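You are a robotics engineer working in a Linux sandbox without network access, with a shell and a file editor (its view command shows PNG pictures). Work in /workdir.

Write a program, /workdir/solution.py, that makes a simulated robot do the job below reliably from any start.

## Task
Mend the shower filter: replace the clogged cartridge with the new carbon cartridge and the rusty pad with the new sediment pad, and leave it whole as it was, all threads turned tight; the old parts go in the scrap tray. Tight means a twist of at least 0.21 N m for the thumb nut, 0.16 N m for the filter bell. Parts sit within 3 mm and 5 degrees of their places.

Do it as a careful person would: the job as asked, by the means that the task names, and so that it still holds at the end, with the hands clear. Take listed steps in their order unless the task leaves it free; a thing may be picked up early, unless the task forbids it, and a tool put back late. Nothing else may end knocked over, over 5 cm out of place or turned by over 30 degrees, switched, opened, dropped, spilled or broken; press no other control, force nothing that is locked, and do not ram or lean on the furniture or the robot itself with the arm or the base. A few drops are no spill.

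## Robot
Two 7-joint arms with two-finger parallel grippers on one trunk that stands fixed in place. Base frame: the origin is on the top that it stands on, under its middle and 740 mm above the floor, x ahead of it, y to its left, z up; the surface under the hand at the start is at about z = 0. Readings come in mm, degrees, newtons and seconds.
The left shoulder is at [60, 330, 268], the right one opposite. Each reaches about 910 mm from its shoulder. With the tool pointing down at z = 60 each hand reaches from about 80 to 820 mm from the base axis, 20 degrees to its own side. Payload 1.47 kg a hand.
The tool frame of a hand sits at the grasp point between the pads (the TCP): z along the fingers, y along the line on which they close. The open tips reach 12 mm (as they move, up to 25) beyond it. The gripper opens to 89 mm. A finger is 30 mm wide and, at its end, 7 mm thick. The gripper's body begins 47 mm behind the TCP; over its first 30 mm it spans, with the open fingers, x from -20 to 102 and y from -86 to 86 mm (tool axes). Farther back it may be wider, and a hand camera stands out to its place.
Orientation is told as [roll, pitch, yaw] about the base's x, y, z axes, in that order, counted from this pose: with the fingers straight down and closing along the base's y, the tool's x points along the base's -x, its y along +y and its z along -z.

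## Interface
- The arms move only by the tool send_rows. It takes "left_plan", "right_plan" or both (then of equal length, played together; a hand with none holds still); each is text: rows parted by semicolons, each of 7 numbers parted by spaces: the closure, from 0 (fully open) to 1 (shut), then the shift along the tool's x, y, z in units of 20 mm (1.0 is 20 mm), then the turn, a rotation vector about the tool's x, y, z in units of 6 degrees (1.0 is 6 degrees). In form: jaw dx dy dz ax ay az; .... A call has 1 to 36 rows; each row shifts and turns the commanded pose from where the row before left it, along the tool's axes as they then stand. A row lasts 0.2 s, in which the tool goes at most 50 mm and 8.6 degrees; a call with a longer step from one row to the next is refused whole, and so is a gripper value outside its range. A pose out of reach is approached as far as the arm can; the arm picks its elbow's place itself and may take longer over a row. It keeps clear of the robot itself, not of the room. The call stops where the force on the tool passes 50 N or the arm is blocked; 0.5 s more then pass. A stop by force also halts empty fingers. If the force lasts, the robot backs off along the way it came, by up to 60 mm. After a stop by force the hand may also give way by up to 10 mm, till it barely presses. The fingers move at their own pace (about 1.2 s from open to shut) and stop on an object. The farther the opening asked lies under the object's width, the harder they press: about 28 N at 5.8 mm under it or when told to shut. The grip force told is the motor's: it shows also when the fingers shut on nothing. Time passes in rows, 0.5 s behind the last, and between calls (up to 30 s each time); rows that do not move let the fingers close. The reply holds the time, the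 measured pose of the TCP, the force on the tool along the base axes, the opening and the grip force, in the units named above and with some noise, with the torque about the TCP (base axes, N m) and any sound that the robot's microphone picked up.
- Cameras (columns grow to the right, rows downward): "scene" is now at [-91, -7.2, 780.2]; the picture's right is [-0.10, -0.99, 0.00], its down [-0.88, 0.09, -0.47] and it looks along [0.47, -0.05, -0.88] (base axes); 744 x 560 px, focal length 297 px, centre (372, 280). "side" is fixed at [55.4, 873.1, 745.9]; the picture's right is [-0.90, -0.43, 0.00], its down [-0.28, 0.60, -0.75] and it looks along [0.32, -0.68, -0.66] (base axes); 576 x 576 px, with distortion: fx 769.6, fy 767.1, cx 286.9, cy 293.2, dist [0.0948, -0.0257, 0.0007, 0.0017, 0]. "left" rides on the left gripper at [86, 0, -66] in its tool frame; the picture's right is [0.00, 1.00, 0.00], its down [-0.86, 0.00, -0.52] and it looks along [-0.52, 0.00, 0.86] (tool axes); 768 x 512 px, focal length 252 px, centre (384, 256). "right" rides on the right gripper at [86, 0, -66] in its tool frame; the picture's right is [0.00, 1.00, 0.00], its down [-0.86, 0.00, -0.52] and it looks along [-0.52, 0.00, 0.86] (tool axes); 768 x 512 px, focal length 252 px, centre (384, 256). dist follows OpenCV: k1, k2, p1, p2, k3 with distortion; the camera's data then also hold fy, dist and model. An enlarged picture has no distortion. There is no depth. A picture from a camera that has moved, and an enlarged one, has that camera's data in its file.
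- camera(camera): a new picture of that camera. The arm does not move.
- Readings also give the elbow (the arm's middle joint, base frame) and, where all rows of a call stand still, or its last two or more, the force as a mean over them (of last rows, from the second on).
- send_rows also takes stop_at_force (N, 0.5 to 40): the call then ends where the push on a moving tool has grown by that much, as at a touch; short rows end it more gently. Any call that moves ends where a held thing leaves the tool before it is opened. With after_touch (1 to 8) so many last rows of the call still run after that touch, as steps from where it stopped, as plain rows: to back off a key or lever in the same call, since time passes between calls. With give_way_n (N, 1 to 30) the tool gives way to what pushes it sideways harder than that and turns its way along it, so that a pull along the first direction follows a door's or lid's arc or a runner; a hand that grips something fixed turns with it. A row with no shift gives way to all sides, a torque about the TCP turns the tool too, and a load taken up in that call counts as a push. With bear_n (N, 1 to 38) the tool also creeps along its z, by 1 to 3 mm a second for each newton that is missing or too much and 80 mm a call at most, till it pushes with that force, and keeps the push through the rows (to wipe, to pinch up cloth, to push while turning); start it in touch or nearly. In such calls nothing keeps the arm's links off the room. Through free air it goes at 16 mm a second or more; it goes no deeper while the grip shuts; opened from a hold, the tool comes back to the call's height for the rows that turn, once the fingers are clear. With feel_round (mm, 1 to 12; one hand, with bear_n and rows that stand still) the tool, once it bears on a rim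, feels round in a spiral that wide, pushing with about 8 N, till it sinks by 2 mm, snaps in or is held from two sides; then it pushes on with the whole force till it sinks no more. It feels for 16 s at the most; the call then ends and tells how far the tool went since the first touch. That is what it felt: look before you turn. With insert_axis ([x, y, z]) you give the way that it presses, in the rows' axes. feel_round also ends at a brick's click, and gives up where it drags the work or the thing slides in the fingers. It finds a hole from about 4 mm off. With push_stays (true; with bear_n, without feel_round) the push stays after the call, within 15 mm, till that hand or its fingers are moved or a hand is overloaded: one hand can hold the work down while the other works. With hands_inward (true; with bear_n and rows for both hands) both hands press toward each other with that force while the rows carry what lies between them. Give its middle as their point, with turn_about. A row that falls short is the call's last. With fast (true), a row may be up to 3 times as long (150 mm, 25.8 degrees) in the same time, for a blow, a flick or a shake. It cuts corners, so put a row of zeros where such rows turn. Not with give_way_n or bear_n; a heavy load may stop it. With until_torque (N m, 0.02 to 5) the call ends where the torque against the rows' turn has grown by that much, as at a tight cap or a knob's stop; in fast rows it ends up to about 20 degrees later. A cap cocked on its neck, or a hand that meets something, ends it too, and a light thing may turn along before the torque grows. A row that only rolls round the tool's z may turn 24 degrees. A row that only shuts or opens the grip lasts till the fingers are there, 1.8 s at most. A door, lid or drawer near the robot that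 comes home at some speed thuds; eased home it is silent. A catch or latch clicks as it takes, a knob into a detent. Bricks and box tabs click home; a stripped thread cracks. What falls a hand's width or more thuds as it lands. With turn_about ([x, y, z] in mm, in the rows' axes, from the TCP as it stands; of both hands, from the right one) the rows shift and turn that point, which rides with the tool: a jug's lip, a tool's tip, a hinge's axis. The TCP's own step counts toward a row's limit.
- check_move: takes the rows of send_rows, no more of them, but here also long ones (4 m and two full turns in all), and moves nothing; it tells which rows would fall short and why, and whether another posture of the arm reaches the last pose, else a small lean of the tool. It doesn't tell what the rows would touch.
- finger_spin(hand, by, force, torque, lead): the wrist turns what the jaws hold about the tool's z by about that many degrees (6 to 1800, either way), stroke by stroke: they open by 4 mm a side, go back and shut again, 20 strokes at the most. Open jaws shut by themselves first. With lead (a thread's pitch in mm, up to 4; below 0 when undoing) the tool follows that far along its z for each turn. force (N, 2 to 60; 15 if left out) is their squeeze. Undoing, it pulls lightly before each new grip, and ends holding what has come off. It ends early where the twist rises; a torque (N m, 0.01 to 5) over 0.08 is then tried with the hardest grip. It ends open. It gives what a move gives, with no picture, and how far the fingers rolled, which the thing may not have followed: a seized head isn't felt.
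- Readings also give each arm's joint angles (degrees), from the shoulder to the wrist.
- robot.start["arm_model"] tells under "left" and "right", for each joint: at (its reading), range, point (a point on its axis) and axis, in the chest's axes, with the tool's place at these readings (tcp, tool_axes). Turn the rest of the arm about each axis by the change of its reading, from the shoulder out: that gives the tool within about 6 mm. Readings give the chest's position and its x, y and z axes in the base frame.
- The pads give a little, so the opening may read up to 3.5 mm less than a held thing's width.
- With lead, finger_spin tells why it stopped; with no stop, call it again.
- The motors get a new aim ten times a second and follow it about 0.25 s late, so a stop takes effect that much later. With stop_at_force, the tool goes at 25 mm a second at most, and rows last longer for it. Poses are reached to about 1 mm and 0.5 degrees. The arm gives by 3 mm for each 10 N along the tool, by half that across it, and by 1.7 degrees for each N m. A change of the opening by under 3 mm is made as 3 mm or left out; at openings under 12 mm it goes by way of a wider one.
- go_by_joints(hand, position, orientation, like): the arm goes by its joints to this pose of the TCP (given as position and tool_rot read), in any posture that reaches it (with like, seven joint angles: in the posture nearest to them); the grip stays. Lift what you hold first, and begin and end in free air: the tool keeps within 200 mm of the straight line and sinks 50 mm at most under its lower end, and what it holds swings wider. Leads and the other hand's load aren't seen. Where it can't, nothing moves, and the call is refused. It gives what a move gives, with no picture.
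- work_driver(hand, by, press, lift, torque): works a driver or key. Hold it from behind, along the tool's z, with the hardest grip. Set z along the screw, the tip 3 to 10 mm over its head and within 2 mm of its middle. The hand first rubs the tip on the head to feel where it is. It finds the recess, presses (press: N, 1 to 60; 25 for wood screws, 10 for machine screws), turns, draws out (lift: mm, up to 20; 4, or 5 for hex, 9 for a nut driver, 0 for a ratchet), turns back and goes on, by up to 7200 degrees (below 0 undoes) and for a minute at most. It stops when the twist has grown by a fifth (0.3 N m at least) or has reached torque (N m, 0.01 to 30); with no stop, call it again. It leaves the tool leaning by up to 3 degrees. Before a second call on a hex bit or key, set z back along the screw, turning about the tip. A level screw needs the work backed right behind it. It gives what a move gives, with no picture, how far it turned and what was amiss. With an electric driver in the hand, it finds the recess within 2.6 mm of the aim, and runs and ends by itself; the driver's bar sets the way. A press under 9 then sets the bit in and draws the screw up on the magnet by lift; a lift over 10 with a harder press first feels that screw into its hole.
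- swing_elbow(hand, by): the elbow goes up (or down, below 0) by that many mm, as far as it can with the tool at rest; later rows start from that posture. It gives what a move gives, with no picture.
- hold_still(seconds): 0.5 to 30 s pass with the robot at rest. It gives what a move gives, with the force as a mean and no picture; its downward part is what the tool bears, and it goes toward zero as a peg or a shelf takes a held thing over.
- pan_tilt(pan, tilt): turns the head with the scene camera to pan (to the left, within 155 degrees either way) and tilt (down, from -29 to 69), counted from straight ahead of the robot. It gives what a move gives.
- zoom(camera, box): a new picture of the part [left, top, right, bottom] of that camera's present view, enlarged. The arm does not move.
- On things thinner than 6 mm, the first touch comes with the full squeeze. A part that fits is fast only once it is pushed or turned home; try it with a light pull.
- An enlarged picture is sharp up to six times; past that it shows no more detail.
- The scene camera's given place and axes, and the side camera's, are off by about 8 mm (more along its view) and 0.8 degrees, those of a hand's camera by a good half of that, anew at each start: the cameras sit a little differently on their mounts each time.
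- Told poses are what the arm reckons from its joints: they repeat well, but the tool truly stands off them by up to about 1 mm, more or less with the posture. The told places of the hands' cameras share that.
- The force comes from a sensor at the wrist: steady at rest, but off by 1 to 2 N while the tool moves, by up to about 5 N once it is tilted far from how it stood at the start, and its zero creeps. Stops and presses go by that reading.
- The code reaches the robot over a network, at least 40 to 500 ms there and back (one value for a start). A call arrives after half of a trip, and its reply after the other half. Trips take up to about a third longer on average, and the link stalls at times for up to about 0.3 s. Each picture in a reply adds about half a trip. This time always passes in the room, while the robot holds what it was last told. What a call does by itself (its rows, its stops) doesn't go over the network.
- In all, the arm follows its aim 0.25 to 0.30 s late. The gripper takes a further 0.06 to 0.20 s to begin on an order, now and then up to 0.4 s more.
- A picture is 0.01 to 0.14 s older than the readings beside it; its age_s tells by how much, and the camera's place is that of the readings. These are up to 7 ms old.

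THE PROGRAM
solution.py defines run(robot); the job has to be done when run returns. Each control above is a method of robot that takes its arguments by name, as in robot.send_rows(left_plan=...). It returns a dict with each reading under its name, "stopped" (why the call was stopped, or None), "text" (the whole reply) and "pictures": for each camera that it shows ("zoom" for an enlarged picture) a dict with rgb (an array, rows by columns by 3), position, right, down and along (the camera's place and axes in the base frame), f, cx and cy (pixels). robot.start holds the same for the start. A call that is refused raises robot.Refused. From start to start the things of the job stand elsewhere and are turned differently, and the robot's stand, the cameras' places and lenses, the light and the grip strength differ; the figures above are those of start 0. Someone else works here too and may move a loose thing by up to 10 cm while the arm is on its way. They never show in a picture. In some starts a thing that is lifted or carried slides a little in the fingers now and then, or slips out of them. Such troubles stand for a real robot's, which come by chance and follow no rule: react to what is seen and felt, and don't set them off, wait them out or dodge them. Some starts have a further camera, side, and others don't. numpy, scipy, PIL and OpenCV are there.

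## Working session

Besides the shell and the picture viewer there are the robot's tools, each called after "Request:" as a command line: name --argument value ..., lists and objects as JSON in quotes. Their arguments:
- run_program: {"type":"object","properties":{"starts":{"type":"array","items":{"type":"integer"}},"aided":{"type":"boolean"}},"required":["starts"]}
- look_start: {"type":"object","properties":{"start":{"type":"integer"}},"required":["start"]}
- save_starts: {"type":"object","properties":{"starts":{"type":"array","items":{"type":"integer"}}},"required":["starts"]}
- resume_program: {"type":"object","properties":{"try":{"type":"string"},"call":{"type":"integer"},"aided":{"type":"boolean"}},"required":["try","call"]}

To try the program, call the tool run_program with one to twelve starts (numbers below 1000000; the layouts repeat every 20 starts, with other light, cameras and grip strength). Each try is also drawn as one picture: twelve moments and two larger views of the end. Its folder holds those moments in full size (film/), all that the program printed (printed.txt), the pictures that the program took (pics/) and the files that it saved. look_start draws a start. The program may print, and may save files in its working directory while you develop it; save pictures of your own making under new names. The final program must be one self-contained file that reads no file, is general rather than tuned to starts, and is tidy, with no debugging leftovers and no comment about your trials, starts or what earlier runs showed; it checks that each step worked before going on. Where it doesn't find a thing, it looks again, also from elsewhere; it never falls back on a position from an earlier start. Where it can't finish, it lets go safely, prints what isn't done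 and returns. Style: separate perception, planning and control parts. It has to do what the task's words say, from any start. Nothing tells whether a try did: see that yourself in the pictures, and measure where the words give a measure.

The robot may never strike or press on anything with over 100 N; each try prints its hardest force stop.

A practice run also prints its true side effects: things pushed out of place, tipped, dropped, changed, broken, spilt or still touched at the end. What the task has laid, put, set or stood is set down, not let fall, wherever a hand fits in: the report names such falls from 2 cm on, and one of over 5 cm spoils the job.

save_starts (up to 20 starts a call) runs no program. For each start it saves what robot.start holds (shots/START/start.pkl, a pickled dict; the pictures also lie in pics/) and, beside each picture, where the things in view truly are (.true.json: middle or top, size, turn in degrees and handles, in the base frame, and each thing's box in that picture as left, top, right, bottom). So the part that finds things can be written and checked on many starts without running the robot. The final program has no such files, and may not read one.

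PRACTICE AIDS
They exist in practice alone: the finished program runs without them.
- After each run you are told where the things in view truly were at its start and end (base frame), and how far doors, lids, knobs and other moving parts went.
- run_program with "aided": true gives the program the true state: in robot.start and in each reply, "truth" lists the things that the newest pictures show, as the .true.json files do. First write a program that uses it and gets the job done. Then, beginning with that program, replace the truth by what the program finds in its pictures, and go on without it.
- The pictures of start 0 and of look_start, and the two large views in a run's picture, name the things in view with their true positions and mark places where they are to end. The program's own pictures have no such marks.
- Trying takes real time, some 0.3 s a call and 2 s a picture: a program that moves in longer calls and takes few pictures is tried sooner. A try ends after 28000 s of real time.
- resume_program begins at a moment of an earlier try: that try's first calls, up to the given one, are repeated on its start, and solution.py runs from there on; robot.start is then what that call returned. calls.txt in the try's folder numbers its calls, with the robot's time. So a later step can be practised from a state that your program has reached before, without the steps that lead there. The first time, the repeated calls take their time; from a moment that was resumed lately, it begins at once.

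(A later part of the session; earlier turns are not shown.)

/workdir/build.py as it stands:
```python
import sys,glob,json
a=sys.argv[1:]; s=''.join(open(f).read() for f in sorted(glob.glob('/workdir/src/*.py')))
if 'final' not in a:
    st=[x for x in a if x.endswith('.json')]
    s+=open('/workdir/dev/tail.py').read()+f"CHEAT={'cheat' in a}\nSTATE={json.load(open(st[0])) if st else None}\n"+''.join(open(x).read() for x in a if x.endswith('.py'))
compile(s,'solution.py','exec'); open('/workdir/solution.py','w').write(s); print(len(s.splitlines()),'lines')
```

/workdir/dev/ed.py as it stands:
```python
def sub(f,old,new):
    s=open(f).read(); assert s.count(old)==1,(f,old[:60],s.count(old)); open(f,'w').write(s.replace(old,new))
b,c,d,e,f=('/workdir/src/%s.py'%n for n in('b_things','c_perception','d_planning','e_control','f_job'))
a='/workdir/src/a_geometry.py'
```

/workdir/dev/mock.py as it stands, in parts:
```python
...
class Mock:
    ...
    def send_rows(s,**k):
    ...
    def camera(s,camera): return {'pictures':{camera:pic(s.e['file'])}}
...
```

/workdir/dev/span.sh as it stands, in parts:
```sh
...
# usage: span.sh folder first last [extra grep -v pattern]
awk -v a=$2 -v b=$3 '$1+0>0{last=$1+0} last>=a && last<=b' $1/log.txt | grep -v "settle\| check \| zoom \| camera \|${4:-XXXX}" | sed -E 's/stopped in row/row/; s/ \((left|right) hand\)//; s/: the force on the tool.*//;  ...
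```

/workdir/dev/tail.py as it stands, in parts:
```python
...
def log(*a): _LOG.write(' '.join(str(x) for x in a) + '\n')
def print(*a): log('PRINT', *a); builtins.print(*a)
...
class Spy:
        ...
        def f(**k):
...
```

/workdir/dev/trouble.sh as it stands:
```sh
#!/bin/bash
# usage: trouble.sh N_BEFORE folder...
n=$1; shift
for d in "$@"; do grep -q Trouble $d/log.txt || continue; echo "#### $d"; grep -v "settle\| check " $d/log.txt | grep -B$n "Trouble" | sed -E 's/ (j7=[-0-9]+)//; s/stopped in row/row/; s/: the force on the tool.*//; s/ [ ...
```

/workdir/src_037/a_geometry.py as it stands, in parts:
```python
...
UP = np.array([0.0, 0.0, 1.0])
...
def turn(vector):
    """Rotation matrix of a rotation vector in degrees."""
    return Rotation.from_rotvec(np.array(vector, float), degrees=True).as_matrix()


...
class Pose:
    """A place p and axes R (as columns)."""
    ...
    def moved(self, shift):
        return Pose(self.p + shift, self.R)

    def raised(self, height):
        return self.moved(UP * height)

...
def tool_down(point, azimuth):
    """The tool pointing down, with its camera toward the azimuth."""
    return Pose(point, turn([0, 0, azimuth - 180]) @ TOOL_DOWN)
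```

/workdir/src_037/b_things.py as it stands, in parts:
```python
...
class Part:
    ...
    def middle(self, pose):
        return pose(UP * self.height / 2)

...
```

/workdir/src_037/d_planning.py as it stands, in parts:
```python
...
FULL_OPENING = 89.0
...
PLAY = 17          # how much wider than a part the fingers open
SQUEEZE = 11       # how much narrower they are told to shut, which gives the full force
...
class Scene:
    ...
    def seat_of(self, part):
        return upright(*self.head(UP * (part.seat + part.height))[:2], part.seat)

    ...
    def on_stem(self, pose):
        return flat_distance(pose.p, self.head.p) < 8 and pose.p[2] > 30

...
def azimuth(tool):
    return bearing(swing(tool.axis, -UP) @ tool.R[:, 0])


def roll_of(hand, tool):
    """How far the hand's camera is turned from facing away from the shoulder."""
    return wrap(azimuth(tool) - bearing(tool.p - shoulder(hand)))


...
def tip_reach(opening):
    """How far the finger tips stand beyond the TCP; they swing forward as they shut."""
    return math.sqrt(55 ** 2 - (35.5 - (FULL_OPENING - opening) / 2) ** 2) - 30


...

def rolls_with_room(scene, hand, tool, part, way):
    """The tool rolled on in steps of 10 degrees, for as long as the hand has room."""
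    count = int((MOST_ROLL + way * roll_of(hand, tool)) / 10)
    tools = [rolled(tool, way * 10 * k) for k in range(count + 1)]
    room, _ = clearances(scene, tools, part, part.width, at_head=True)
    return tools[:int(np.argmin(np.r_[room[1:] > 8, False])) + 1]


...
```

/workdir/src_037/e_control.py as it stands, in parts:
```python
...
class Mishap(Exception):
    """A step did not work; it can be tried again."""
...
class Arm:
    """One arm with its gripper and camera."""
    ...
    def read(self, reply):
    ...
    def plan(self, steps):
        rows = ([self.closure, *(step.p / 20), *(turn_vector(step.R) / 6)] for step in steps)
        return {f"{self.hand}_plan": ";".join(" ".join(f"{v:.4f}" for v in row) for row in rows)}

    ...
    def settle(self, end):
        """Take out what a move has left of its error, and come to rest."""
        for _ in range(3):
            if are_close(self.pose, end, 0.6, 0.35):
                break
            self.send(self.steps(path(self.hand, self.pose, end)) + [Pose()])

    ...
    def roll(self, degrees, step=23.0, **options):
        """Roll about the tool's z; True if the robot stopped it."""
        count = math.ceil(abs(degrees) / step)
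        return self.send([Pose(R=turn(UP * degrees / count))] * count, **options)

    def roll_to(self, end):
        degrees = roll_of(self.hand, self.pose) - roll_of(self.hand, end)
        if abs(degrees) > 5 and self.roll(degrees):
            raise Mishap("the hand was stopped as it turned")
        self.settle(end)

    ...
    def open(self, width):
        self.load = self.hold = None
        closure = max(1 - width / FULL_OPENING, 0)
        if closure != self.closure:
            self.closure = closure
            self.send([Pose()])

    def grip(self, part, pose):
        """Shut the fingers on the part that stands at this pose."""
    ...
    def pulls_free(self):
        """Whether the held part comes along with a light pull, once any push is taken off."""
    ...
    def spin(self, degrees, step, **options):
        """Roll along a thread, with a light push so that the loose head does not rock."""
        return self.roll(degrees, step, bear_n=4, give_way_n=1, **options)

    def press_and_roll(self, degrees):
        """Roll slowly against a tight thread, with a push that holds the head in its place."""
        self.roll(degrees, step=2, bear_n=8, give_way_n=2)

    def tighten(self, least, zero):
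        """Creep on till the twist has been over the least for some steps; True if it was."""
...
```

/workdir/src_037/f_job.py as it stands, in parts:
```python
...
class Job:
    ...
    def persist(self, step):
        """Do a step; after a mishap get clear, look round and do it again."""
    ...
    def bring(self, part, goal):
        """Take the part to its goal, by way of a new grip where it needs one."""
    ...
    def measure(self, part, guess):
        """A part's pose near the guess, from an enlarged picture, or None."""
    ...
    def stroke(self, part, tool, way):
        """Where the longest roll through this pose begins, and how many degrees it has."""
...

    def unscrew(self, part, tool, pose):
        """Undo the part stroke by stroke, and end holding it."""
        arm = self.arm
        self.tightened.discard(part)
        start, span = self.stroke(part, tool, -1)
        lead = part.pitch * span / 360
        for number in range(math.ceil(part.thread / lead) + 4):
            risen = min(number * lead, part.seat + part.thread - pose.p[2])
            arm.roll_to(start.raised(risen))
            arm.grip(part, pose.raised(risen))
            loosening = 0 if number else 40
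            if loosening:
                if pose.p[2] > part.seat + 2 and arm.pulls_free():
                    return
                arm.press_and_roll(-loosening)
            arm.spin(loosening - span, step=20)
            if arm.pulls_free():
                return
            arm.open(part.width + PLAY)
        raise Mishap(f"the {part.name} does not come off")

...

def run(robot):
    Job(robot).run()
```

```bash
cd /workdir; grep -l "passed its limit" runs/*/log.txt | tr '\n' ' '; grep -h "passed its limit" runs/*/log.txt | cut -c1-110 | head -12; echo; grep "unscrew" runs/038_start184/log.txt | grep -v "settle\|check\|roll_to" | sed -E 's/ t=[0-9.]+//; s/fetch\/unscrew\///; s/ j7=[-0-9]+//; s/STOP stopped in row ([0-9]+).*/STOP \1/; s/ l p=/ /' | awk '$1>=139' | head -42 | cut -c1-120
```

```text
runs/029_start146/log.txt runs/038_start179/log.txt runs/038_start185/log.txt 176 settle t=258.1 l p=[250.0,114.6,42.4] r=[23.5,-27.9,110.7] F=[-0.6,0.3,5.7] Tz=-0.05 j7=-35 w=33.6/28 STOP
178 settle t=260.2 l p=[250.8,114.8,42.7] r=[23.3,-27.9,111.0] F=[0.0,0.9,6.8] Tz=-0.04 j7=-35 w=33.6/28 STOP 
146 fetch/unscrew/press_and_roll/roll t=217.5 l p=[171.5,13.9,143.5] r=[0.1,-0.3,-5.7] F=[-3.2,-0.6,0.2] Tz=0.
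129 fetch/unscrew/press_and_roll/roll t=184.5 l p=[251.3,64.6,143.6] r=[0.4,-0.7,3.2] F=[2.0,-0.9,0.1] Tz=-0.1

139 grip [145.1,-22.2,144.0] r=[-0.1,0.2,-30.0] F=[1.1,2.0,0.6] Tz=-0.02 w=30.0/28  
140 press_and_roll/roll [145.8,-22.0,141.9] r=[0.2,0.1,9.6] F=[-1.0,1.5,7.0] Tz=-0.11 w=27.6/26  
141 spin/roll [144.4,-23.1,142.7] r=[-0.2,0.0,-120.3] F=[-0.5,-3.0,3.6] Tz=-0.03 w=27.6/26  
142 pulls_free [144.3,-23.0,142.7] r=[-0.3,0.0,-120.2] F=[0.9,-3.7,2.5] Tz=-0.02 w=27.6/25  
143 pulls_free [143.9,-20.1,142.7] r=[-0.2,0.2,-120.1] F=[0.7,-0.1,-3.0] Tz=0.02 w=27.6/25  
144 pulls_free [143.3,-20.2,143.2] r=[-0.5,0.3,-120.2] F=[-0.2,0.2,-9.8] Tz=-0.01 w=27.6/26 STOP 5
145 open [142.6,-20.8,143.1] r=[-0.4,0.4,-120.2] F=[-0.3,0.1,0.1] Tz=-0.02 w=46.1/0  
150 grip [147.0,-21.4,144.7] r=[-0.1,0.1,-29.8] F=[2.2,4.1,1.8] Tz=-0.01 w=27.6/25  
151 spin/roll [141.8,-21.4,147.1] r=[1.0,-0.9,-119.9] F=[-0.8,-6.3,4.4] Tz=-0.05 w=27.6/24  
152 pulls_free [141.9,-21.1,147.2] r=[0.9,-1.0,-119.8] F=[-0.5,-5.8,1.9] Tz=-0.05 w=27.6/25  
153 pulls_free [140.7,-20.6,146.8] r=[0.7,-0.9,-119.9] F=[-0.7,-2.6,-2.6] Tz=-0.01 w=27.6/25 STOP 4
154 open [141.4,-20.2,147.6] r=[1.0,-1.3,-119.9] F=[0.0,0.1,0.2] Tz=-0.02 w=46.1/0  
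159 grip [146.9,-21.0,145.4] r=[0.3,0.5,-29.6] F=[1.8,5.6,3.0] Tz=-0.02 w=27.6/25  
160 spin/roll [144.1,-20.8,146.6] r=[0.5,-0.2,-119.9] F=[4.3,-3.6,5.0] Tz=-0.01 w=27.6/26  
161 pulls_free [144.1,-19.2,147.0] r=[0.7,-0.3,-119.8] F=[5.0,-3.3,1.6] Tz=0.0 w=27.6/25  
162 pulls_free [142.3,-16.6,146.5] r=[0.2,0.0,-119.8] F=[0.8,2.5,-1.0] Tz=0.0 w=27.6/25 STOP 5
163 open [142.3,-17.1,147.1] r=[0.2,0.0,-119.8] F=[0.0,0.1,0.2] Tz=-0.01 w=46.1/0  
168 grip [146.4,-19.7,146.6] r=[0.0,0.1,-29.9] F=[1.1,7.0,3.5] Tz=-0.04 w=28.0/25  
169 spin/roll [138.7,-16.3,149.6] r=[1.2,-1.4,-120.2] F=[0.6,-6.5,6.2] Tz=-0.07 w=27.6/26  
170 pulls_free [139.1,-15.4,149.8] r=[1.1,-1.8,-120.2] F=[1.2,-6.7,2.9] Tz=-0.04 w=27.6/25  
171 pulls_free [138.5,-13.3,148.7] r=[0.7,-1.5,-120.2] F=[0.8,-3.7,-2.5] Tz=-0.04 w=27.6/25 STOP 4
172 open [138.6,-13.5,148.3] r=[0.6,-1.2,-120.3] F=[-0.2,0.2,0.3] Tz=-0.02 w=46.1/0  
177 grip [146.7,-21.3,148.1] r=[0.0,0.3,-30.1] F=[0.9,5.2,3.4] Tz=-0.04 w=28.0/25  
178 spin/roll [137.9,-15.6,152.3] r=[1.3,-2.3,-120.4] F=[2.8,-4.4,3.5] Tz=-0.09 w=27.6/24  
179 pulls_free [137.1,-15.1,152.8] r=[1.6,-2.4,-120.5] F=[2.0,-4.2,3.1] Tz=-0.05 w=27.6/25  
180 pulls_free [137.4,-13.7,152.2] r=[1.4,-2.6,-120.3] F=[1.2,-3.1,-2.7] Tz=-0.02 w=27.6/25 STOP 4
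181 open [138.2,-13.8,151.7] r=[1.1,-2.5,-120.4] F=[-0.1,0.1,0.4] Tz=-0.01 w=46.1/0  
186 grip [145.4,-21.8,149.9] r=[0.5,-0.2,-30.3] F=[2.0,4.1,3.7] Tz=-0.05 w=29.3/28  
187 spin/roll [139.8,-19.8,150.0] r=[1.2,-0.9,-120.3] F=[3.9,-5.6,2.4] Tz=-0.05 w=28.8/27  
188 pulls_free [139.8,-19.5,150.1] r=[1.4,-1.0,-120.3] F=[3.3,-5.1,0.8] Tz=-0.02 w=28.8/28  
189 pulls_free [139.0,-17.0,149.0] r=[0.7,-0.7,-120.2] F=[1.4,-2.5,0.2] Tz=0.0 w=28.4/27 STOP 5
190 open [138.1,-17.0,150.2] r=[0.7,-0.7,-120.2] F=[-0.1,0.2,0.1] Tz=-0.01 w=45.6/0  
193 grip [146.3,-21.7,150.4] r=[0.3,0.0,-29.9] F=[2.1,3.7,3.3] Tz=-0.07 w=28.4/28  
194 spin/roll [138.8,-17.0,151.5] r=[0.9,-0.5,-120.0] F=[3.3,-2.8,1.9] Tz=-0.05 w=28.0/26  
195 pulls_free [138.4,-16.9,151.5] r=[1.3,-0.5,-120.0] F=[3.8,-3.3,0.4] Tz=-0.03 w=28.0/26  
196 pulls_free [138.4,-15.9,150.6] r=[0.8,-0.5,-120.0] F=[1.2,-1.4,-2.6] Tz=0.0 w=28.0/26 STOP 4
197 open [137.2,-15.5,151.9] r=[0.8,-0.6,-119.9] F=[-0.2,0.4,-0.1] Tz=-0.01 w=46.1/0  
202 grip [146.5,-21.9,151.4] r=[0.4,-0.2,-29.9] F=[4.0,3.7,3.1] Tz=-0.02 w=28.0/25  
203 spin/roll [138.1,-19.2,152.9] r=[1.1,-1.7,-120.3] F=[-3.0,-4.2,2.1] Tz=-0.04 w=28.0/25  
204 pulls_free [138.0,-18.8,152.9] r=[1.1,-1.7,-120.5] F=[-2.7,-3.8,0.8] Tz=0.0 w=28.0/25  
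205 pulls_free [138.1,-17.0,152.2] r=[0.7,-1.0,-120.2] F=[-0.2,-0.8,-0.7] Tz=0.01 w=27.6/25 STOP 5
206 open [139.2,-16.8,152.4] r=[1.1,-0.8,-120.2] F=[-0.1,0.2,0.3] Tz=-0.02 w=46.1/0  
```

```bash
cd /workdir; cat dev/x_yaw.py dev/yawlog.py; ls runs/038_start18[45] runs/038_start192 | grep state | tr '\n' ' '; grep -h "====" runs/038_start18[45]/log.txt runs/038_start192/log.txt | grep "nut -> aside"; grep -h -A3 "fit/lower" runs/038_start18[016]/log.txt | grep -B1 "screw_on/roll" | cut -c1-110 | grep -v "^--" | head -8
```

```text
# log where the head is after each call of the thread work
_send = Arm.send
def _watch(self, steps, **k):
    r = _send(self, steps, **k); names = [f.name for f in traceback.extract_stack()]
    if ('screw_on' in names or 'unscrew' in names) and 'settle' not in names:

        t = [t for t in self.robot.r.camera(camera=self.hand).get('truth', []) if t['name'] == 'filter head']
        if t: log('      YAW', t[0]['centre'], t[0]['yaw'], t[0]['tilt'])
    return r
Arm.send = _watch
import re,sys
last=None; prev=''
for l in open(sys.argv[1]+'/log.txt'):
    if 'YAW' in l:
        y=l.split(']')[1].split()
        if y[0]!=last or '-a' in sys.argv and '/roll/' in prev and 'roll_to' not in prev: print(re.sub(r'deliver/fit/|/_watch| j7=\S+|: the torque.*','',prev.strip())[:135], '->', l.strip()[4:])
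        last=y[0]
    else: prev=l
state_120.json state_230.json state_262.json state_289.json state_315.json state_351.json state_385.json state_419.json state_449.json state_537.json state_56.json state_108.json state_218.json state_247.json state_274.json state_302.json state_338.json state_369.json state_386.json state_417.json state_51.json state_523.json state_125.json state_227.json state_248.json state_283.json state_321.json state_334.json state_360.json state_402.json state_438.json state_469.json state_54.json state_578.json ==== thumb nut -> aside (call 120)
==== thumb nut -> aside (call 108)
==== thumb nut -> aside (call 125)
445 deliver/fit/lower/feel_to t=598.0 l p=[203.3,26.9,150.3] r=[0.2,0.1,-104.9] F=[1.0,0.1,0.2] Tz=0.01 j7=151
446 deliver/fit/screw_on/roll t=603.3 l p=[202.7,26.0,149.3] r=[0.3,-0.2,-14.8] F=[2.7,-1.2,4.3] Tz=0.02 j7=-9
560 deliver/fit/lower/feel_to t=826.2 l p=[202.5,26.9,183.8] r=[-0.3,-0.1,-110.1] F=[2.4,-3.1,-0.7] Tz=0.0 j7=
561 deliver/fit/screw_on/roll t=831.5 l p=[201.5,26.4,181.9] r=[-0.2,0.0,-20.3] F=[4.5,1.1,2.4] Tz=0.02 j7=-13
480 deliver/fit/lower/feel_to t=666.6 l p=[188.5,178.1,151.5] r=[0.0,0.3,-99.9] F=[0.0,-0.3,0.0] Tz=0.0 j7=73 
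481 deliver/fit/screw_on/roll t=671.2 l p=[187.5,178.1,150.1] r=[0.1,-0.4,-10.4] F=[-3.7,0.4,3.8] Tz=0.02 j7=-
590 deliver/fit/lower/feel_to t=887.5 l p=[188.1,178.4,183.5] r=[-0.3,0.0,-95.1] F=[-0.7,-0.6,-0.2] Tz=-0.01 j
591 deliver/fit/screw_on/roll t=891.6 l p=[188.5,178.0,181.5] r=[0.1,0.0,-5.6] F=[0.7,3.8,2.4] Tz=0.02 j7=-104
```

```bash
cd /workdir; cat > dev/x_nut.py <<'E'
exec_ = None
_send = Arm.send
def _watch(self, steps, **k):
    r = _send(self, steps, **k); names = [f.name for f in traceback.extract_stack()]
    if ('screw_on' in names or 'unscrew' in names) and 'settle' not in names:
        T = {t['name']: t for t in self.robot.r.camera(camera=self.hand).get('truth', [])}
        h, n = T.get('filter head'), T.get('thumb nut')
        if h: log('      YAW', h['centre'][:2], h['yaw'], h['tilt'], 'nut', n and (n['centre'][2], n['yaw']))
    return r
Arm.send = _watch
def main(job, spy):
    job.to_do = job.to_do[:1]; job.persist(lambda: job.bring(*job.to_do[0]))
E
cat > dev/nutlog.sh <<'E'
#!/bin/bash
grep "unscrew\|screw_on\|YAW" $1/log.txt | grep -v "settle\|check" | sed -E 's/ t=[0-9.]+//; s/.*(unscrew|screw_on)\///; s/\/_watch//; s/ j7=[-0-9]+//; s/STOP stopped in row ([0-9]+).*/STOP \1/; s/ [lr] p=/ /; s/ r=\[[^,]*,[^,]*,([^]]*)\]/ \1/; s/ +YAW/ >/' | awk '/^ >/{print prev $0; next}{prev=$0}' | grep -v "^open\|^roll_to"
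E
chmod +x dev/nutlog.sh; python build.py runs/038_start185/state_108.json dev/x_nut.py
```

```text
1926 lines
```

Request:
resume_program --try "038_start185" --call 108 --aided true

```text
start 185: the program ran to its end; ended at 353 s after 156 calls; force stops 0; side effects: none; picture: runs/039_start185/film.png
truly, at the start (base frame, mm): filter head middle [251.0, 65.0, 64.0], turned -114.0 degrees; new carbon cartridge middle [232.0, 337.0, 26.0], turned -101.0 degrees; mineral ring middle [251.0, 65.0, 96.0], turned -114.0 degrees; new sediment pad middle [238.0, 215.0, 14.0], turned 119.0 degrees; thumb nut middle [251.0, 65.0, 123.0], turned -114.0 degrees; filter bell middle [251.0, 65.0, 102.0], turned -114.0 degrees; clogged cartridge middle [251.0, 65.0, 67.0], turned -114.0 degrees; rusty pad middle [251.0, 65.0, 110.0], turned -114.0 degrees; scrap top [282.0, -156.0, 4.0], turned -86.0 degrees; shower filter leaflet middle [515.0, 311.0, 133.0], turned -92.0 degrees; spares board middle [284.0, 260.0, 4.0], turned -97.0 degrees; yellow t-shirt middle [470.0, -46.0, 28.0], its own corners (two of the hem, then the upper outer ends) [[407.0, -28.0, 2.0], [436.0, -115.0, 2.0], [466.0, -142.0, 1.0], [426.0, 36.0, 1.0]], the middle of its top edge [570.0, -67.0, 2.0], 20% lying open; scrap tray middle [282.0, -156.0, 15.0], turned -86.0 degrees; folded blue t-shirt middle [467.0, -375.0, 31.0], turned -89.0 degrees
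truly, at the end (base frame, mm): filter head middle [246.0, 67.0, 64.0], turned -118.0 degrees; new carbon cartridge middle [232.0, 337.0, 26.0], turned -101.0 degrees; mineral ring middle [247.0, 67.0, 96.0], turned -117.0 degrees; new sediment pad middle [238.0, 215.0, 14.0], turned 119.0 degrees; thumb nut middle [151.0, -141.0, 7.0], turned 18.0 degrees; filter bell middle [328.0, -3.0, 66.0], turned 137.0 degrees; clogged cartridge middle [246.0, 67.0, 67.0], turned -117.0 degrees; rusty pad middle [247.0, 67.0, 110.0], turned -118.0 degrees; scrap top [282.0, -156.0, 4.0], turned -86.0 degrees; scrap tray middle [282.0, -156.0, 15.0], turned -86.0 degrees; yellow t-shirt middle [470.0, -46.0, 28.0], its own corners (two of the hem, then the upper outer ends) [[407.0, -28.0, 2.0], [436.0, -115.0, 2.0], [466.0, -142.0, 1.0], [426.0, 36.0, 1.0]], the middle of its top edge [570.0, -67.0, 2.0], 20% lying open; folded blue t-shirt middle [467.0, -375.0, 31.0], turned -89.0 degrees; folded blue t-shirt middle [477.0, -370.0, 10.0], turned -91.0 degrees
```

```bash
cd /workdir; dev/nutlog.sh runs/039_start185 | cut -c1-140 | head -44
```

```text
grip [249.7,64.8,144.1] -10.2 F=[-0.6,0.5,0.7] Tz=-0.08 w=28.8/27   > [250.0, 65.0] -115.0 0 nut (123.0, -115.0)
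press_and_roll/roll [251.1,65.9,143.7] 30.0 F=[-0.7,2.7,8.1] Tz=-0.05 w=27.6/25   > [250.0, 65.0] -115.0 0 nut (123.0, -82.0)
spin/roll [249.4,63.5,144.5] -100.1 F=[2.4,-1.6,4.0] Tz=0.0 w=27.6/25   > [250.0, 65.0] -115.0 0 nut (124.0, 148.0)
pulls_free [249.4,63.6,144.5] -100.0 F=[2.3,-2.9,0.1] Tz=-0.01 w=27.6/26   > [250.0, 65.0] -115.0 0 nut (124.0, 148.0)
pulls_free [247.9,64.7,144.5] -99.9 F=[-0.6,0.2,-0.1] Tz=0.02 w=27.6/25 STOP 4 > [249.0, 66.0] -116.0 0 nut (124.0, 148.0)
grip [249.8,65.5,145.0] -9.9 F=[1.9,3.5,1.0] Tz=0.0 w=27.6/25   > [249.0, 66.0] -116.0 0 nut (124.0, 148.0)
spin/roll [248.0,64.4,146.1] -100.0 F=[1.6,-2.4,3.1] Tz=-0.03 w=27.6/25   > [249.0, 66.0] -116.0 0 nut (125.0, 58.0)
pulls_free [248.3,64.3,146.0] -99.9 F=[1.4,-3.4,2.5] Tz=0.03 w=27.6/25   > [249.0, 66.0] -116.0 0 nut (125.0, 58.0)
pulls_free [247.7,64.6,146.2] -99.8 F=[2.2,-1.7,-0.7] Tz=-0.04 w=27.6/26 STOP 3 > [249.0, 66.0] -116.0 0 nut (125.0, 58.0)
grip [248.9,65.4,146.1] -10.1 F=[0.5,3.5,1.5] Tz=0.01 w=27.6/25   > [249.0, 66.0] -116.0 0 nut (125.0, 58.0)
spin/roll [248.3,65.5,147.1] -100.0 F=[2.0,0.3,4.5] Tz=-0.03 w=27.6/25   > [249.0, 66.0] -116.0 0 nut (126.0, -32.0)
pulls_free [248.2,65.6,147.1] -99.9 F=[2.3,-1.3,1.6] Tz=-0.01 w=27.6/25   > [249.0, 66.0] -116.0 0 nut (126.0, -32.0)
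pulls_free [248.1,65.6,147.2] -99.9 F=[2.1,-0.9,-0.1] Tz=0.0 w=27.6/25 STOP 3 > [249.0, 66.0] -116.0 0 nut (126.0, -32.0)
grip [249.6,65.7,146.3] -9.6 F=[0.7,2.8,0.7] Tz=0.01 w=27.6/25   > [249.0, 66.0] -116.0 0 nut (126.0, -32.0)
spin/roll [248.2,64.5,147.1] -99.4 F=[1.6,-1.3,4.5] Tz=-0.04 w=27.6/25   > [249.0, 66.0] -116.0 0 nut (127.0, -121.0)
pulls_free [247.5,65.2,147.4] -99.6 F=[1.2,-2.0,1.8] Tz=0.02 w=27.6/25   > [249.0, 66.0] -116.0 0 nut (127.0, -122.0)
pulls_free [247.3,65.2,147.5] -99.6 F=[2.0,-0.5,-0.5] Tz=0.02 w=27.6/25 STOP 4 > [248.0, 66.0] -116.0 0 nut (127.0, -122.0)
grip [249.4,65.5,147.1] -9.8 F=[0.8,2.8,0.7] Tz=0.0 w=27.6/25   > [249.0, 66.0] -116.0 0 nut (127.0, -122.0)
spin/roll [248.4,64.9,147.7] -99.7 F=[1.2,0.9,6.5] Tz=0.02 w=27.6/25   > [249.0, 66.0] -115.0 0 nut (128.0, 148.0)
pulls_free [248.2,64.9,147.7] -99.8 F=[2.9,-0.6,2.3] Tz=0.02 w=27.6/25   > [249.0, 66.0] -115.0 0 nut (128.0, 148.0)
pulls_free [248.0,65.1,147.8] -99.6 F=[2.3,-0.7,0.0] Tz=-0.02 w=27.6/25 STOP 3 > [249.0, 66.0] -115.0 0 nut (128.0, 148.0)
grip [249.9,65.7,148.5] -10.1 F=[0.5,2.8,0.6] Tz=-0.01 w=27.6/25   > [249.0, 66.0] -115.0 0 nut (128.0, 148.0)
spin/roll [248.5,64.6,149.4] -99.3 F=[2.6,-1.0,4.5] Tz=-0.04 w=27.6/25   > [249.0, 66.0] -115.0 0 nut (128.0, 59.0)
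pulls_free [247.8,64.7,149.8] -99.5 F=[1.8,-1.9,1.4] Tz=0.0 w=27.6/25   > [249.0, 66.0] -115.0 0 nut (129.0, 58.0)
pulls_free [246.9,64.9,149.7] -99.4 F=[0.5,-2.2,0.9] Tz=-0.02 w=27.6/25 STOP 4 > [248.0, 66.0] -116.0 0 nut (129.0, 58.0)
grip [250.0,65.6,149.5] -10.1 F=[0.3,2.2,0.4] Tz=-0.01 w=27.6/25   > [248.0, 66.0] -116.0 0 nut (128.0, 58.0)
spin/roll [247.7,64.1,150.3] -100.2 F=[3.4,-2.5,2.4] Tz=-0.06 w=27.6/25   > [249.0, 66.0] -115.0 0 nut (130.0, -32.0)
pulls_free [247.6,64.1,150.4] -99.7 F=[4.3,-1.6,3.0] Tz=-0.05 w=27.6/25   > [249.0, 66.0] -115.0 0 nut (130.0, -32.0)
pulls_free [247.0,63.9,150.1] -99.9 F=[1.0,-2.3,0.0] Tz=0.01 w=27.6/25 STOP 3 > [248.0, 66.0] -116.0 0 nut (129.0, -32.0)
grip [249.2,65.9,150.5] -10.0 F=[-0.6,3.3,1.5] Tz=0.0 w=27.6/25   > [248.0, 66.0] -116.0 0 nut (129.0, -32.0)
spin/roll [247.1,64.6,151.2] -100.1 F=[1.5,-0.3,4.6] Tz=-0.04 w=27.6/25   > [248.0, 66.0] -116.0 0 nut (130.0, -122.0)
pulls_free [246.7,64.7,151.3] -100.0 F=[4.2,-1.3,0.0] Tz=-0.02 w=27.6/26   > [248.0, 66.0] -116.0 0 nut (130.0, -122.0)
pulls_free [245.7,65.4,151.4] -100.1 F=[-1.3,-1.6,0.1] Tz=0.0 w=27.6/25 STOP 3 > [246.0, 67.0] -118.0 0 nut (130.0, -122.0)
grip [249.8,66.2,150.6] -9.6 F=[-0.1,3.6,1.7] Tz=0.01 w=27.6/25   > [246.0, 67.0] -118.0 0 nut (130.0, -122.0)
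spin/roll [244.1,64.0,151.3] -100.0 F=[1.4,-5.0,3.1] Tz=0.0 w=27.6/26   > [246.0, 67.0] -117.0 0 nut (131.0, 148.0)
pulls_free [243.5,64.4,151.4] -100.1 F=[1.0,-5.0,1.3] Tz=-0.01 w=27.6/25   > [246.0, 67.0] -117.0 1 nut (131.0, 147.0)
pulls_free [242.9,65.3,154.2] -100.0 F=[0.6,-4.3,-2.3] Tz=-0.01 w=27.6/26   > [245.0, 67.0] -118.0 1 nut (134.0, 147.0)
pulls_free [242.1,67.0,159.7] -100.0 F=[-0.7,0.1,0.2] Tz=0.0 w=27.6/25   > [246.0, 67.0] -118.0 0 nut (139.0, 148.0)
```

```bash
cd /workdir; cat > dev/x_spike.py <<'E'
def main(job, spy):
    arm = job.arm; arm.closure = 1 - (29 - SQUEEZE) / FULL_OPENING
    n = 20; r = spy.send_rows(**arm.plan([Pose(R=turn(UP * -2))] * n), bear_n=8, give_way_n=2); builtins.print(r['text'][:900])
E
python build.py runs/038_start185/state_108.json dev/x_spike.py
```

```text
1917 lines
```

Request:
resume_program --try "038_start185" --call 128

```text
start 185: the program ran to its end; ended at 185 s after 1 calls; force stops 1, the hardest at 50 N; side effects: sf nut is still touched; picture: runs/040_start185/film.png
truly, at the start (base frame, mm): filter head middle [251.0, 65.0, 64.0], turned -114.0 degrees; new carbon cartridge middle [232.0, 337.0, 26.0], turned -101.0 degrees; mineral ring middle [251.0, 65.0, 96.0], turned -114.0 degrees; new sediment pad middle [238.0, 215.0, 14.0], turned 119.0 degrees; thumb nut middle [251.0, 65.0, 123.0], turned -114.0 degrees; filter bell middle [251.0, 65.0, 102.0], turned -114.0 degrees; clogged cartridge middle [251.0, 65.0, 67.0], turned -114.0 degrees; rusty pad middle [251.0, 65.0, 110.0], turned -114.0 degrees; scrap top [282.0, -156.0, 4.0], turned -86.0 degrees; shower filter leaflet middle [515.0, 311.0, 133.0], turned -92.0 degrees; spares board middle [284.0, 260.0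, 4.0], turned -97.0 degrees; yellow t-shirt middle [470.0, -46.0, 28.0], its own corners (two of the hem, then the upper outer ends) [[407.0, -28.0, 2.0], [436.0, -115.0, 2.0], [466.0, -142.0, 1.0], [426.0, 36.0, 1.0]], the middle of its top edge [570.0, -67.0, 2.0], 20% lying open; scrap tray middle [282.0, -156.0, 15.0], turned -86.0 degrees; folded blue t-shirt middle [467.0, -375.0, 31.0], turned -89.0 degrees
truly, at the end (base frame, mm): filter head middle [250.0, 65.0, 64.0], turned -113.0 degrees; new carbon cartridge middle [232.0, 337.0, 26.0], turned -101.0 degrees; mineral ring middle [250.0, 65.0, 96.0], turned -114.0 degrees; new sediment pad middle [238.0, 215.0, 14.0], turned 119.0 degrees; thumb nut middle [250.0, 65.0, 123.0], turned -120.0 degrees; filter bell middle [328.0, -3.0, 66.0], turned 137.0 degrees; clogged cartridge middle [250.0, 64.0, 67.0], turned -114.0 degrees; rusty pad middle [249.0, 65.0, 110.0], turned -116.0 degrees; scrap top [282.0, -156.0, 4.0], turned -86.0 degrees; spares board middle [284.0, 260.0, 4.0], turned -97.0 degrees; scrap tray middle [282.0, -156.0, 15.0], turned -86.0 degrees; yellow t-shirt middle [470.0, -46.0, 28.0], its own corners (two of the hem, then the upper outer ends) [[407.0, -28.0, 2.0], [436.0, -115.0, 2.0], [466.0, -142.0, 1.0], [426.0, 36.0, 1.0]], the middle of its top edge [570.0, -67.0, 2.0], 20% lying open; shower filter leaflet middle [515.0, 311.0, 133.0], turned -92.0 degrees
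t: 184.5
left_position: [251.5, 64.7, 143.7]
left_tool_rot: [0.4, -0.7, 3.2]
left_contact_force: [2.0, -0.9, 0.1]
left_ft_torque: [0.09, -0.05, -0.15]
left_grip_width: 29.3
left_grip_force: 28.2
left_joint angles: [52.2, -21.1, 2.4, 152.8, 0.1, 48.3, -122.4]
left_elbow: [23.9, 373.1, 559.9]
right_position: [250.1, -599.9, 439.7]
right_tool_rot: [0.3, 0.0, 150.1]
right_contact_force: [0.2, 0.1, 0.0]
right_ft_torque: [0.0, 0.03, 0.02]
right_grip_width: 88.8
right_grip_force: 0.1
right_joint angles: [36.5, -52.4, -42.6, 101.5, -37.2, 116.9, 18.2]
right_elbow: [-87.0, -483.2, 477.1]
left joints allow a turn about the tool's z of: [60.0, -340.0]
chest position: [0.1, -0.1, 268.0]
chest axes: [[1.0, 0.0, 0.0], [0.0, 1.0, 0.0], [0.0, 0.0, 1.0]]
head pan, tilt: [14.9, 64.7]
stops so far: 1, the hardest at 50 N
stopped in row 9 (left hand): the force on the tool passed its limit at 50 N (the read
```

```bash
cd /workdir; cat > dev/x_spike.py <<'E'
def main(job, spy):
    arm = job.arm; arm.closure = 1 - (29 - SQUEEZE) / FULL_OPENING
    def T():
        t = {t['name']: t for t in spy.r.camera(camera='left').get('truth', [])}; return t['thumb nut']['yaw'], t['filter head']['yaw'], t['filter head']['centre'][:2]
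    builtins.print(T())
    for k in range(8):
        r = spy.send_rows(**arm.plan([Pose(R=turn(UP * -2))] * 3), bear_n=8, give_way_n=2)
        builtins.print(r['left_position'], r['left_tool_rot'][2], r['left_contact_force'], r['left_ft_torque'][2], r['left_grip_width'], bool(r['stopped']), T())
E
python build.py runs/038_start185/state_108.json dev/x_spike.py
```

```text
1922 lines
```

Request:
resume_program --try "038_start185" --call 128 --aided true

```text
start 185: the program ran to its end; ended at 196 s after 17 calls; force stops 0; side effects: sf nut is still touched; picture: runs/041_start185/film.png
truly, at the start (base frame, mm): filter head middle [251.0, 65.0, 64.0], turned -114.0 degrees; new carbon cartridge middle [232.0, 337.0, 26.0], turned -101.0 degrees; mineral ring middle [251.0, 65.0, 96.0], turned -114.0 degrees; new sediment pad middle [238.0, 215.0, 14.0], turned 119.0 degrees; thumb nut middle [251.0, 65.0, 123.0], turned -114.0 degrees; filter bell middle [251.0, 65.0, 102.0], turned -114.0 degrees; clogged cartridge middle [251.0, 65.0, 67.0], turned -114.0 degrees; rusty pad middle [251.0, 65.0, 110.0], turned -114.0 degrees; scrap top [282.0, -156.0, 4.0], turned -86.0 degrees; shower filter leaflet middle [515.0, 311.0, 133.0], turned -92.0 degrees; spares board middle [284.0, 260.0, 4.0], turned -97.0 degrees; yellow t-shirt middle [470.0, -46.0, 28.0], its own corners (two of the hem, then the upper outer ends) [[407.0, -28.0, 2.0], [436.0, -115.0, 2.0], [466.0, -142.0, 1.0], [426.0, 36.0, 1.0]], the middle of its top edge [570.0, -67.0, 2.0], 20% lying open; scrap tray middle [282.0, -156.0, 15.0], turned -86.0 degrees; folded blue t-shirt middle [467.0, -375.0, 31.0], turned -89.0 degrees
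truly, at the end (base frame, mm): filter head middle [251.0, 65.0, 64.0], turned -118.0 degrees; new carbon cartridge middle [232.0, 337.0, 26.0], turned -101.0 degrees; mineral ring middle [250.0, 65.0, 96.0], turned -119.0 degrees; new sediment pad middle [238.0, 215.0, 14.0], turned 119.0 degrees; thumb nut middle [251.0, 65.0, 123.0], turned -59.0 degrees; filter bell middle [328.0, -3.0, 66.0], turned 137.0 degrees; clogged cartridge middle [250.0, 65.0, 67.0], turned -119.0 degrees; rusty pad middle [251.0, 65.0, 110.0], turned -124.0 degrees; scrap top [282.0, -156.0, 4.0], turned -86.0 degrees; spares board middle [284.0, 260.0, 4.0], turned -97.0 degrees; scrap tray middle [282.0, -156.0, 15.0], turned -86.0 degrees; yellow t-shirt middle [470.0, -46.0, 28.0], its own corners (two of the hem, then the upper outer ends) [[407.0, -28.0, 2.0], [436.0, -115.0, 2.0], [466.0, -142.0, 1.0], [426.0, 36.0, 1.0]], the middle of its top edge [570.0, -67.0, 2.0], 20% lying open; shower filter leaflet middle [515.0, 311.0, 133.0], turned -92.0 degrees
(-115.0, -115.0, [250.0, 65.0])
[250.4, 64.8, 143.1] -4.1 [0.2, 2.9, 8.0] -0.07 28.1 False (-115.0, -115.0, [250.0, 65.0])
[250.3, 65.0, 143.1] 1.8 [0.8, 0.3, 6.7] -0.2 27.6 False (-110.0, -115.0, [250.0, 65.0])
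[251.3, 65.4, 143.1] 8.2 [2.2, 1.6, 8.6] 0.03 29.3 False (-93.0, -118.0, [251.0, 65.0])
[251.2, 65.6, 142.9] 14.2 [0.6, 0.8, 6.7] -0.04 29.3 False (-88.0, -118.0, [251.0, 65.0])
[251.2, 65.6, 142.9] 20.1 [0.7, 0.2, 6.6] -0.03 29.5 False (-77.0, -118.0, [251.0, 65.0])
[251.2, 65.6, 142.8] 26.2 [0.1, 2.6, 7.1] -0.04 29.5 False (-71.0, -118.0, [251.0, 65.0])
[251.1, 65.7, 142.8] 32.2 [-0.9, 3.6, 9.9] -0.04 29.5 False (-65.0, -118.0, [251.0, 65.0])
[251.0, 65.8, 142.8] 38.4 [0.1, 0.3, 8.3] -0.03 29.5 False (-59.0, -118.0, [251.0, 65.0])
```

```bash
cd /workdir; python - <<'E'
exec(open('dev/ed.py').read())
s=open(f).read()
i=s.index('    def unscrew(self'); j=s.index('def run(robot):')
s=s[:i]+'''    def line_up(self, part, start, height):
        """Open and go back to the start of a stroke; give the pose of the part at this height.

        The head stands loose and may have crept, so the hand is centred on the part anew.
        """
        arm, scene = self.arm, self.scene
        arm.open(part.width + PLAY)
        pose = scene.seat_of(part).raised(height)
        arm.roll_to(plumb_grip(part, pose, azimuth(start)))
        seen = self.measure(part, pose)
        if seen and scene.on_stem(seen):
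            shift = (part.middle(seen) - pose.p) * [1, 1, 0]
            scene.head, pose = scene.head.moved(shift), pose.moved(shift)
            arm.settle(plumb_grip(part, pose, azimuth(start)))
        return pose

    def unscrew(self, part, tool, pose):
        """Undo the part stroke by stroke, and end holding it."""
        arm, height = self.arm, pose.p[2] - part.seat
        self.tightened.discard(part)
        if height > 2:
            arm.grip(part, pose)
            if arm.pulls_free():
                return
        start, span = self.stroke(part, tool, -1)
        arm.grip(part, self.line_up(part, start, min(height, part.thread)))
        arm.press_and_roll(-40)
        for _ in range(math.ceil(360 * part.thread / part.pitch / span) + 4):
            arm.grip(part, self.line_up(part, start, min(height, part.thread)))
            arm.spin(-span, step=20)
            height += part.pitch * span / 360
            if height > 0.65 * part.thread and arm.pulls_free():
                return
        raise Mishap(f"the {part.name} does not come off")

    def screw_on(self, part, span):
        """Catch the thread, run the part down and tighten it; end holding it."""
        arm, start = self.arm, self.arm.pose
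        arm.roll(span, step=16, bear_n=4, until_torque=0.1,
                 turn_about=[*map(float, arm.hold.p[:2]), 0.0])
        if arm.pulls_free():
            raise Mishap(f"the {part.name} did not catch its thread")
        height, run = part.thread, span - 45
        for _ in range(math.ceil(360 * part.thread / part.pitch / run) + 3):
            turned = roll_of(arm.hand, start) - roll_of(arm.hand, arm.pose)
            height = max(height - part.pitch * turned / 360, 0)
            pose = self.line_up(part, start, height)
            zero = arm.torque
            arm.grip(part, pose)
            step = 10 if height > 0.6 * part.thread else 4
            if arm.spin(run, step, until_torque=0.1) and arm.tighten(part.tight, zero):
                self.tightened.add(part)
                return
        raise Mishap(f"the {part.name} does not get tight")


'''+s[j:]
open(f,'w').write(s)
sub(d,'''def rolls_with_room(''','''def plumb_grip(part, pose, facing):
    """The tool straight over an upright part, at the height of its grip."""
    return tool_down(pose.p + UP * (part.tips + tip_reach(part.width)), facing)


def rolls_with_room(''')
E
grep -h "screw_on/grip" runs/038_start18[01]/log.txt | cut -c1-75 | awk '{printf "%s ", $5} END{print ""}' | sed -E 's/p=\[[^,]*,[^,]*,//g; s/\]//g'; grep -h "screw_on/spin" runs/038_start18[01]/log.txt | awk '{printf "%s ", $5} END{print ""}' | sed -E 's/p=\[[^,]*,[^,]*,//g; s/\]//g'; for s in 183 184 185 187 192; do dev/trouble.sh 4 runs/038_start$s | grep -v "zoom\|camera" | sed -E 's/ freez.*col \[[^]]*\]//; s/ t=[0-9.]+//' | cut -c1-140; done
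```

```text
153.7 153.0 151.8 150.8 150.5 149.0 149.5 147.3 147.7 181.9 180.1 178.2 176.7 154.5 153.4 152.1 151.8 149.8 149.7 149.2 148.4 147.6 182.7 180.7 178.5 176.7 
152.8 152.0 150.9 149.8 149.8 148.6 148.3 148.8 148.4 146.6 146.3 147.5 180.4 179.1 178.6 177.2 176.6 176.0 153.2 151.6 150.9 150.5 148.7 148.8 148.3 148.2 147.7 147.4 147.0 147.0 180.8 179.7 178.8 177.5 176.5 175.6 
#### runs/038_start183
233 fetch/open l p=[297.6,166.0,177.4] r=[0.2,0.2,125.5] F=[-0.1,0.0,0.2] Tz=0.01 w=66.8/0  
234 fetch/travel/move l p=[215.0,69.9,177.1] r=[0.0,0.1,104.8] F=[0.4,0.4,0.7] Tz=0.02 w=66.8/0  
   PART rusty pad ok sup 0.94 foot [209.6,77.9,104.0] err [-0.4,-0.1,0.0] Ttilt 0 Tyaw -50.0
PRINT Trouble: the rusty pad is not where it was expected.
--
==== new carbon cartridge -> on the filter (call 338)
343 fetch/travel/move l p=[285.2,-61.6,183.8] r=[0.4,0.0,85.0] F=[0.2,0.0,0.2] Tz=0.0 w=67.1/0  
344 fetch/travel/move l p=[228.6,351.8,183.7] r=[3.7,-7.7,-165.6] F=[0.0,0.1,0.8] Tz=0.02 w=67.1/0  
345 fetch/travel/feel_to l p=[230.2,351.5,102.3] r=[3.9,-8.0,-166.3] F=[0.0,0.3,0.3] Tz=0.02 w=67.1/0  [('left hand out of reach, approached
PRINT Trouble: the arm fell short.
--
512 fetch/travel/move r p=[228.0,348.8,184.0] r=[0.2,2.5,180.0] F=[-0.2,0.2,0.6] Tz=0.0 w=66.8/0  
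513 fetch/travel/feel_to r p=[229.4,350.2,93.9] r=[0.2,2.6,179.8] F=[0.0,0.1,0.9] Tz=0.01 w=66.8/0  
   PART new carbon cartridge ok sup 0.97 foot [236.8,349.6,5.5] err [1.2,-0.4,-0.1] Ttilt 13 Tyaw -110.0
PRINT Trouble: the new carbon cartridge cannot be made out.
#### runs/038_start184
433 fetch/rise/move l p=[329.8,-260.0,179.5] r=[-0.1,-0.1,29.9] F=[0.0,-0.2,-0.5] Tz=-0.01 w=27.6/25  
435 deliver/carry/travel/move l p=[150.8,5.1,179.1] r=[0.2,0.1,69.8] F=[-0.4,-0.1,-0.1] Tz=-0.01 w=27.6/25  
   HEAD NONE sup 0.42 p [140.2,-21.5,0.0] top [140.2,-21.5,128.0] yaw 125.2 tilt 0.01 err [0.2,0.5,0.0] Ttilt 0 Tyaw 5.0
PRINT Trouble: the place on the filter is not where it was.
#### runs/038_start185
353 fetch/rise/move l p=[408.9,-189.1,179.1] r=[0.1,-0.2,44.7] F=[-0.8,-0.2,0.0] Tz=-0.01 w=49.9/27  
355 deliver/carry/travel/move l p=[236.2,106.9,179.0] r=[-0.1,0.1,104.9] F=[-0.3,-0.5,0.0] Tz=-0.01 w=49.9/28  
   HEAD NONE sup 0.47 p [245.4,69.6,0.1] top [245.4,69.6,128.1] yaw 53.8 tilt 0.01 err [-0.6,-0.4,0.1] Ttilt 0 Tyaw -64.0
PRINT Trouble: the place on the filter is not where it was.
#### runs/038_start187
394 fetch/travel/feel_to l p=[125.2,189.0,93.5] r=[-11.1,-4.1,121.4] F=[0.1,0.2,0.4] Tz=0.0 w=66.7/0  
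   PART new carbon cartridge ok sup 0.98 foot [140.9,194.5,4.5] err [0.4,0.5,-1.0] Ttilt 12 Tyaw 69.0
408 fetch/feel_to l p=[122.0,189.7,95.7] r=[-11.7,-6.7,106.7] F=[0.2,0.7,0.4] Tz=-0.01 w=66.7/0  [('left hand out of reach, approached as fa
PRINT Trouble: the arm fell short.
#### runs/038_start192
231 fetch/travel/move l p=[161.3,-36.4,177.7] r=[0.1,0.0,75.0] F=[0.2,0.0,0.1] Tz=-0.03 w=67.3/0  
232 fetch/travel/feel_to l p=[160.2,-37.2,175.1] r=[0.2,0.0,74.9] F=[0.0,-0.3,-0.5] Tz=-0.02 w=67.3/0  
   PART rusty pad ok sup 0.93 foot [155.9,-26.7,104.0] err [-1.1,-0.7,-0.0] Ttilt 0 Tyaw -12.0
PRINT Trouble: the rusty pad is not where it was expected.
--
   PART mineral ring ok sup 0.95 foot [419.7,0.0,155.2] err [-0.3,0.0,0.2] Ttilt 0 Tyaw 10.0
305 deliver/set_down/lower/feel_to l p=[429.1,-7.5,57.2] r=[-1.6,1.8,109.6] F=[0.1,-0.3,-0.6] Tz=0.0 w=49.3/26 STOP row 29 (left hand): the 
   PART mineral ring ok sup 0.96 foot [430.2,-7.9,32.3] err [-0.1,-0.7,-0.7] Ttilt 3 Tyaw 9.0
PRINT Trouble: something is under the mineral ring.
```

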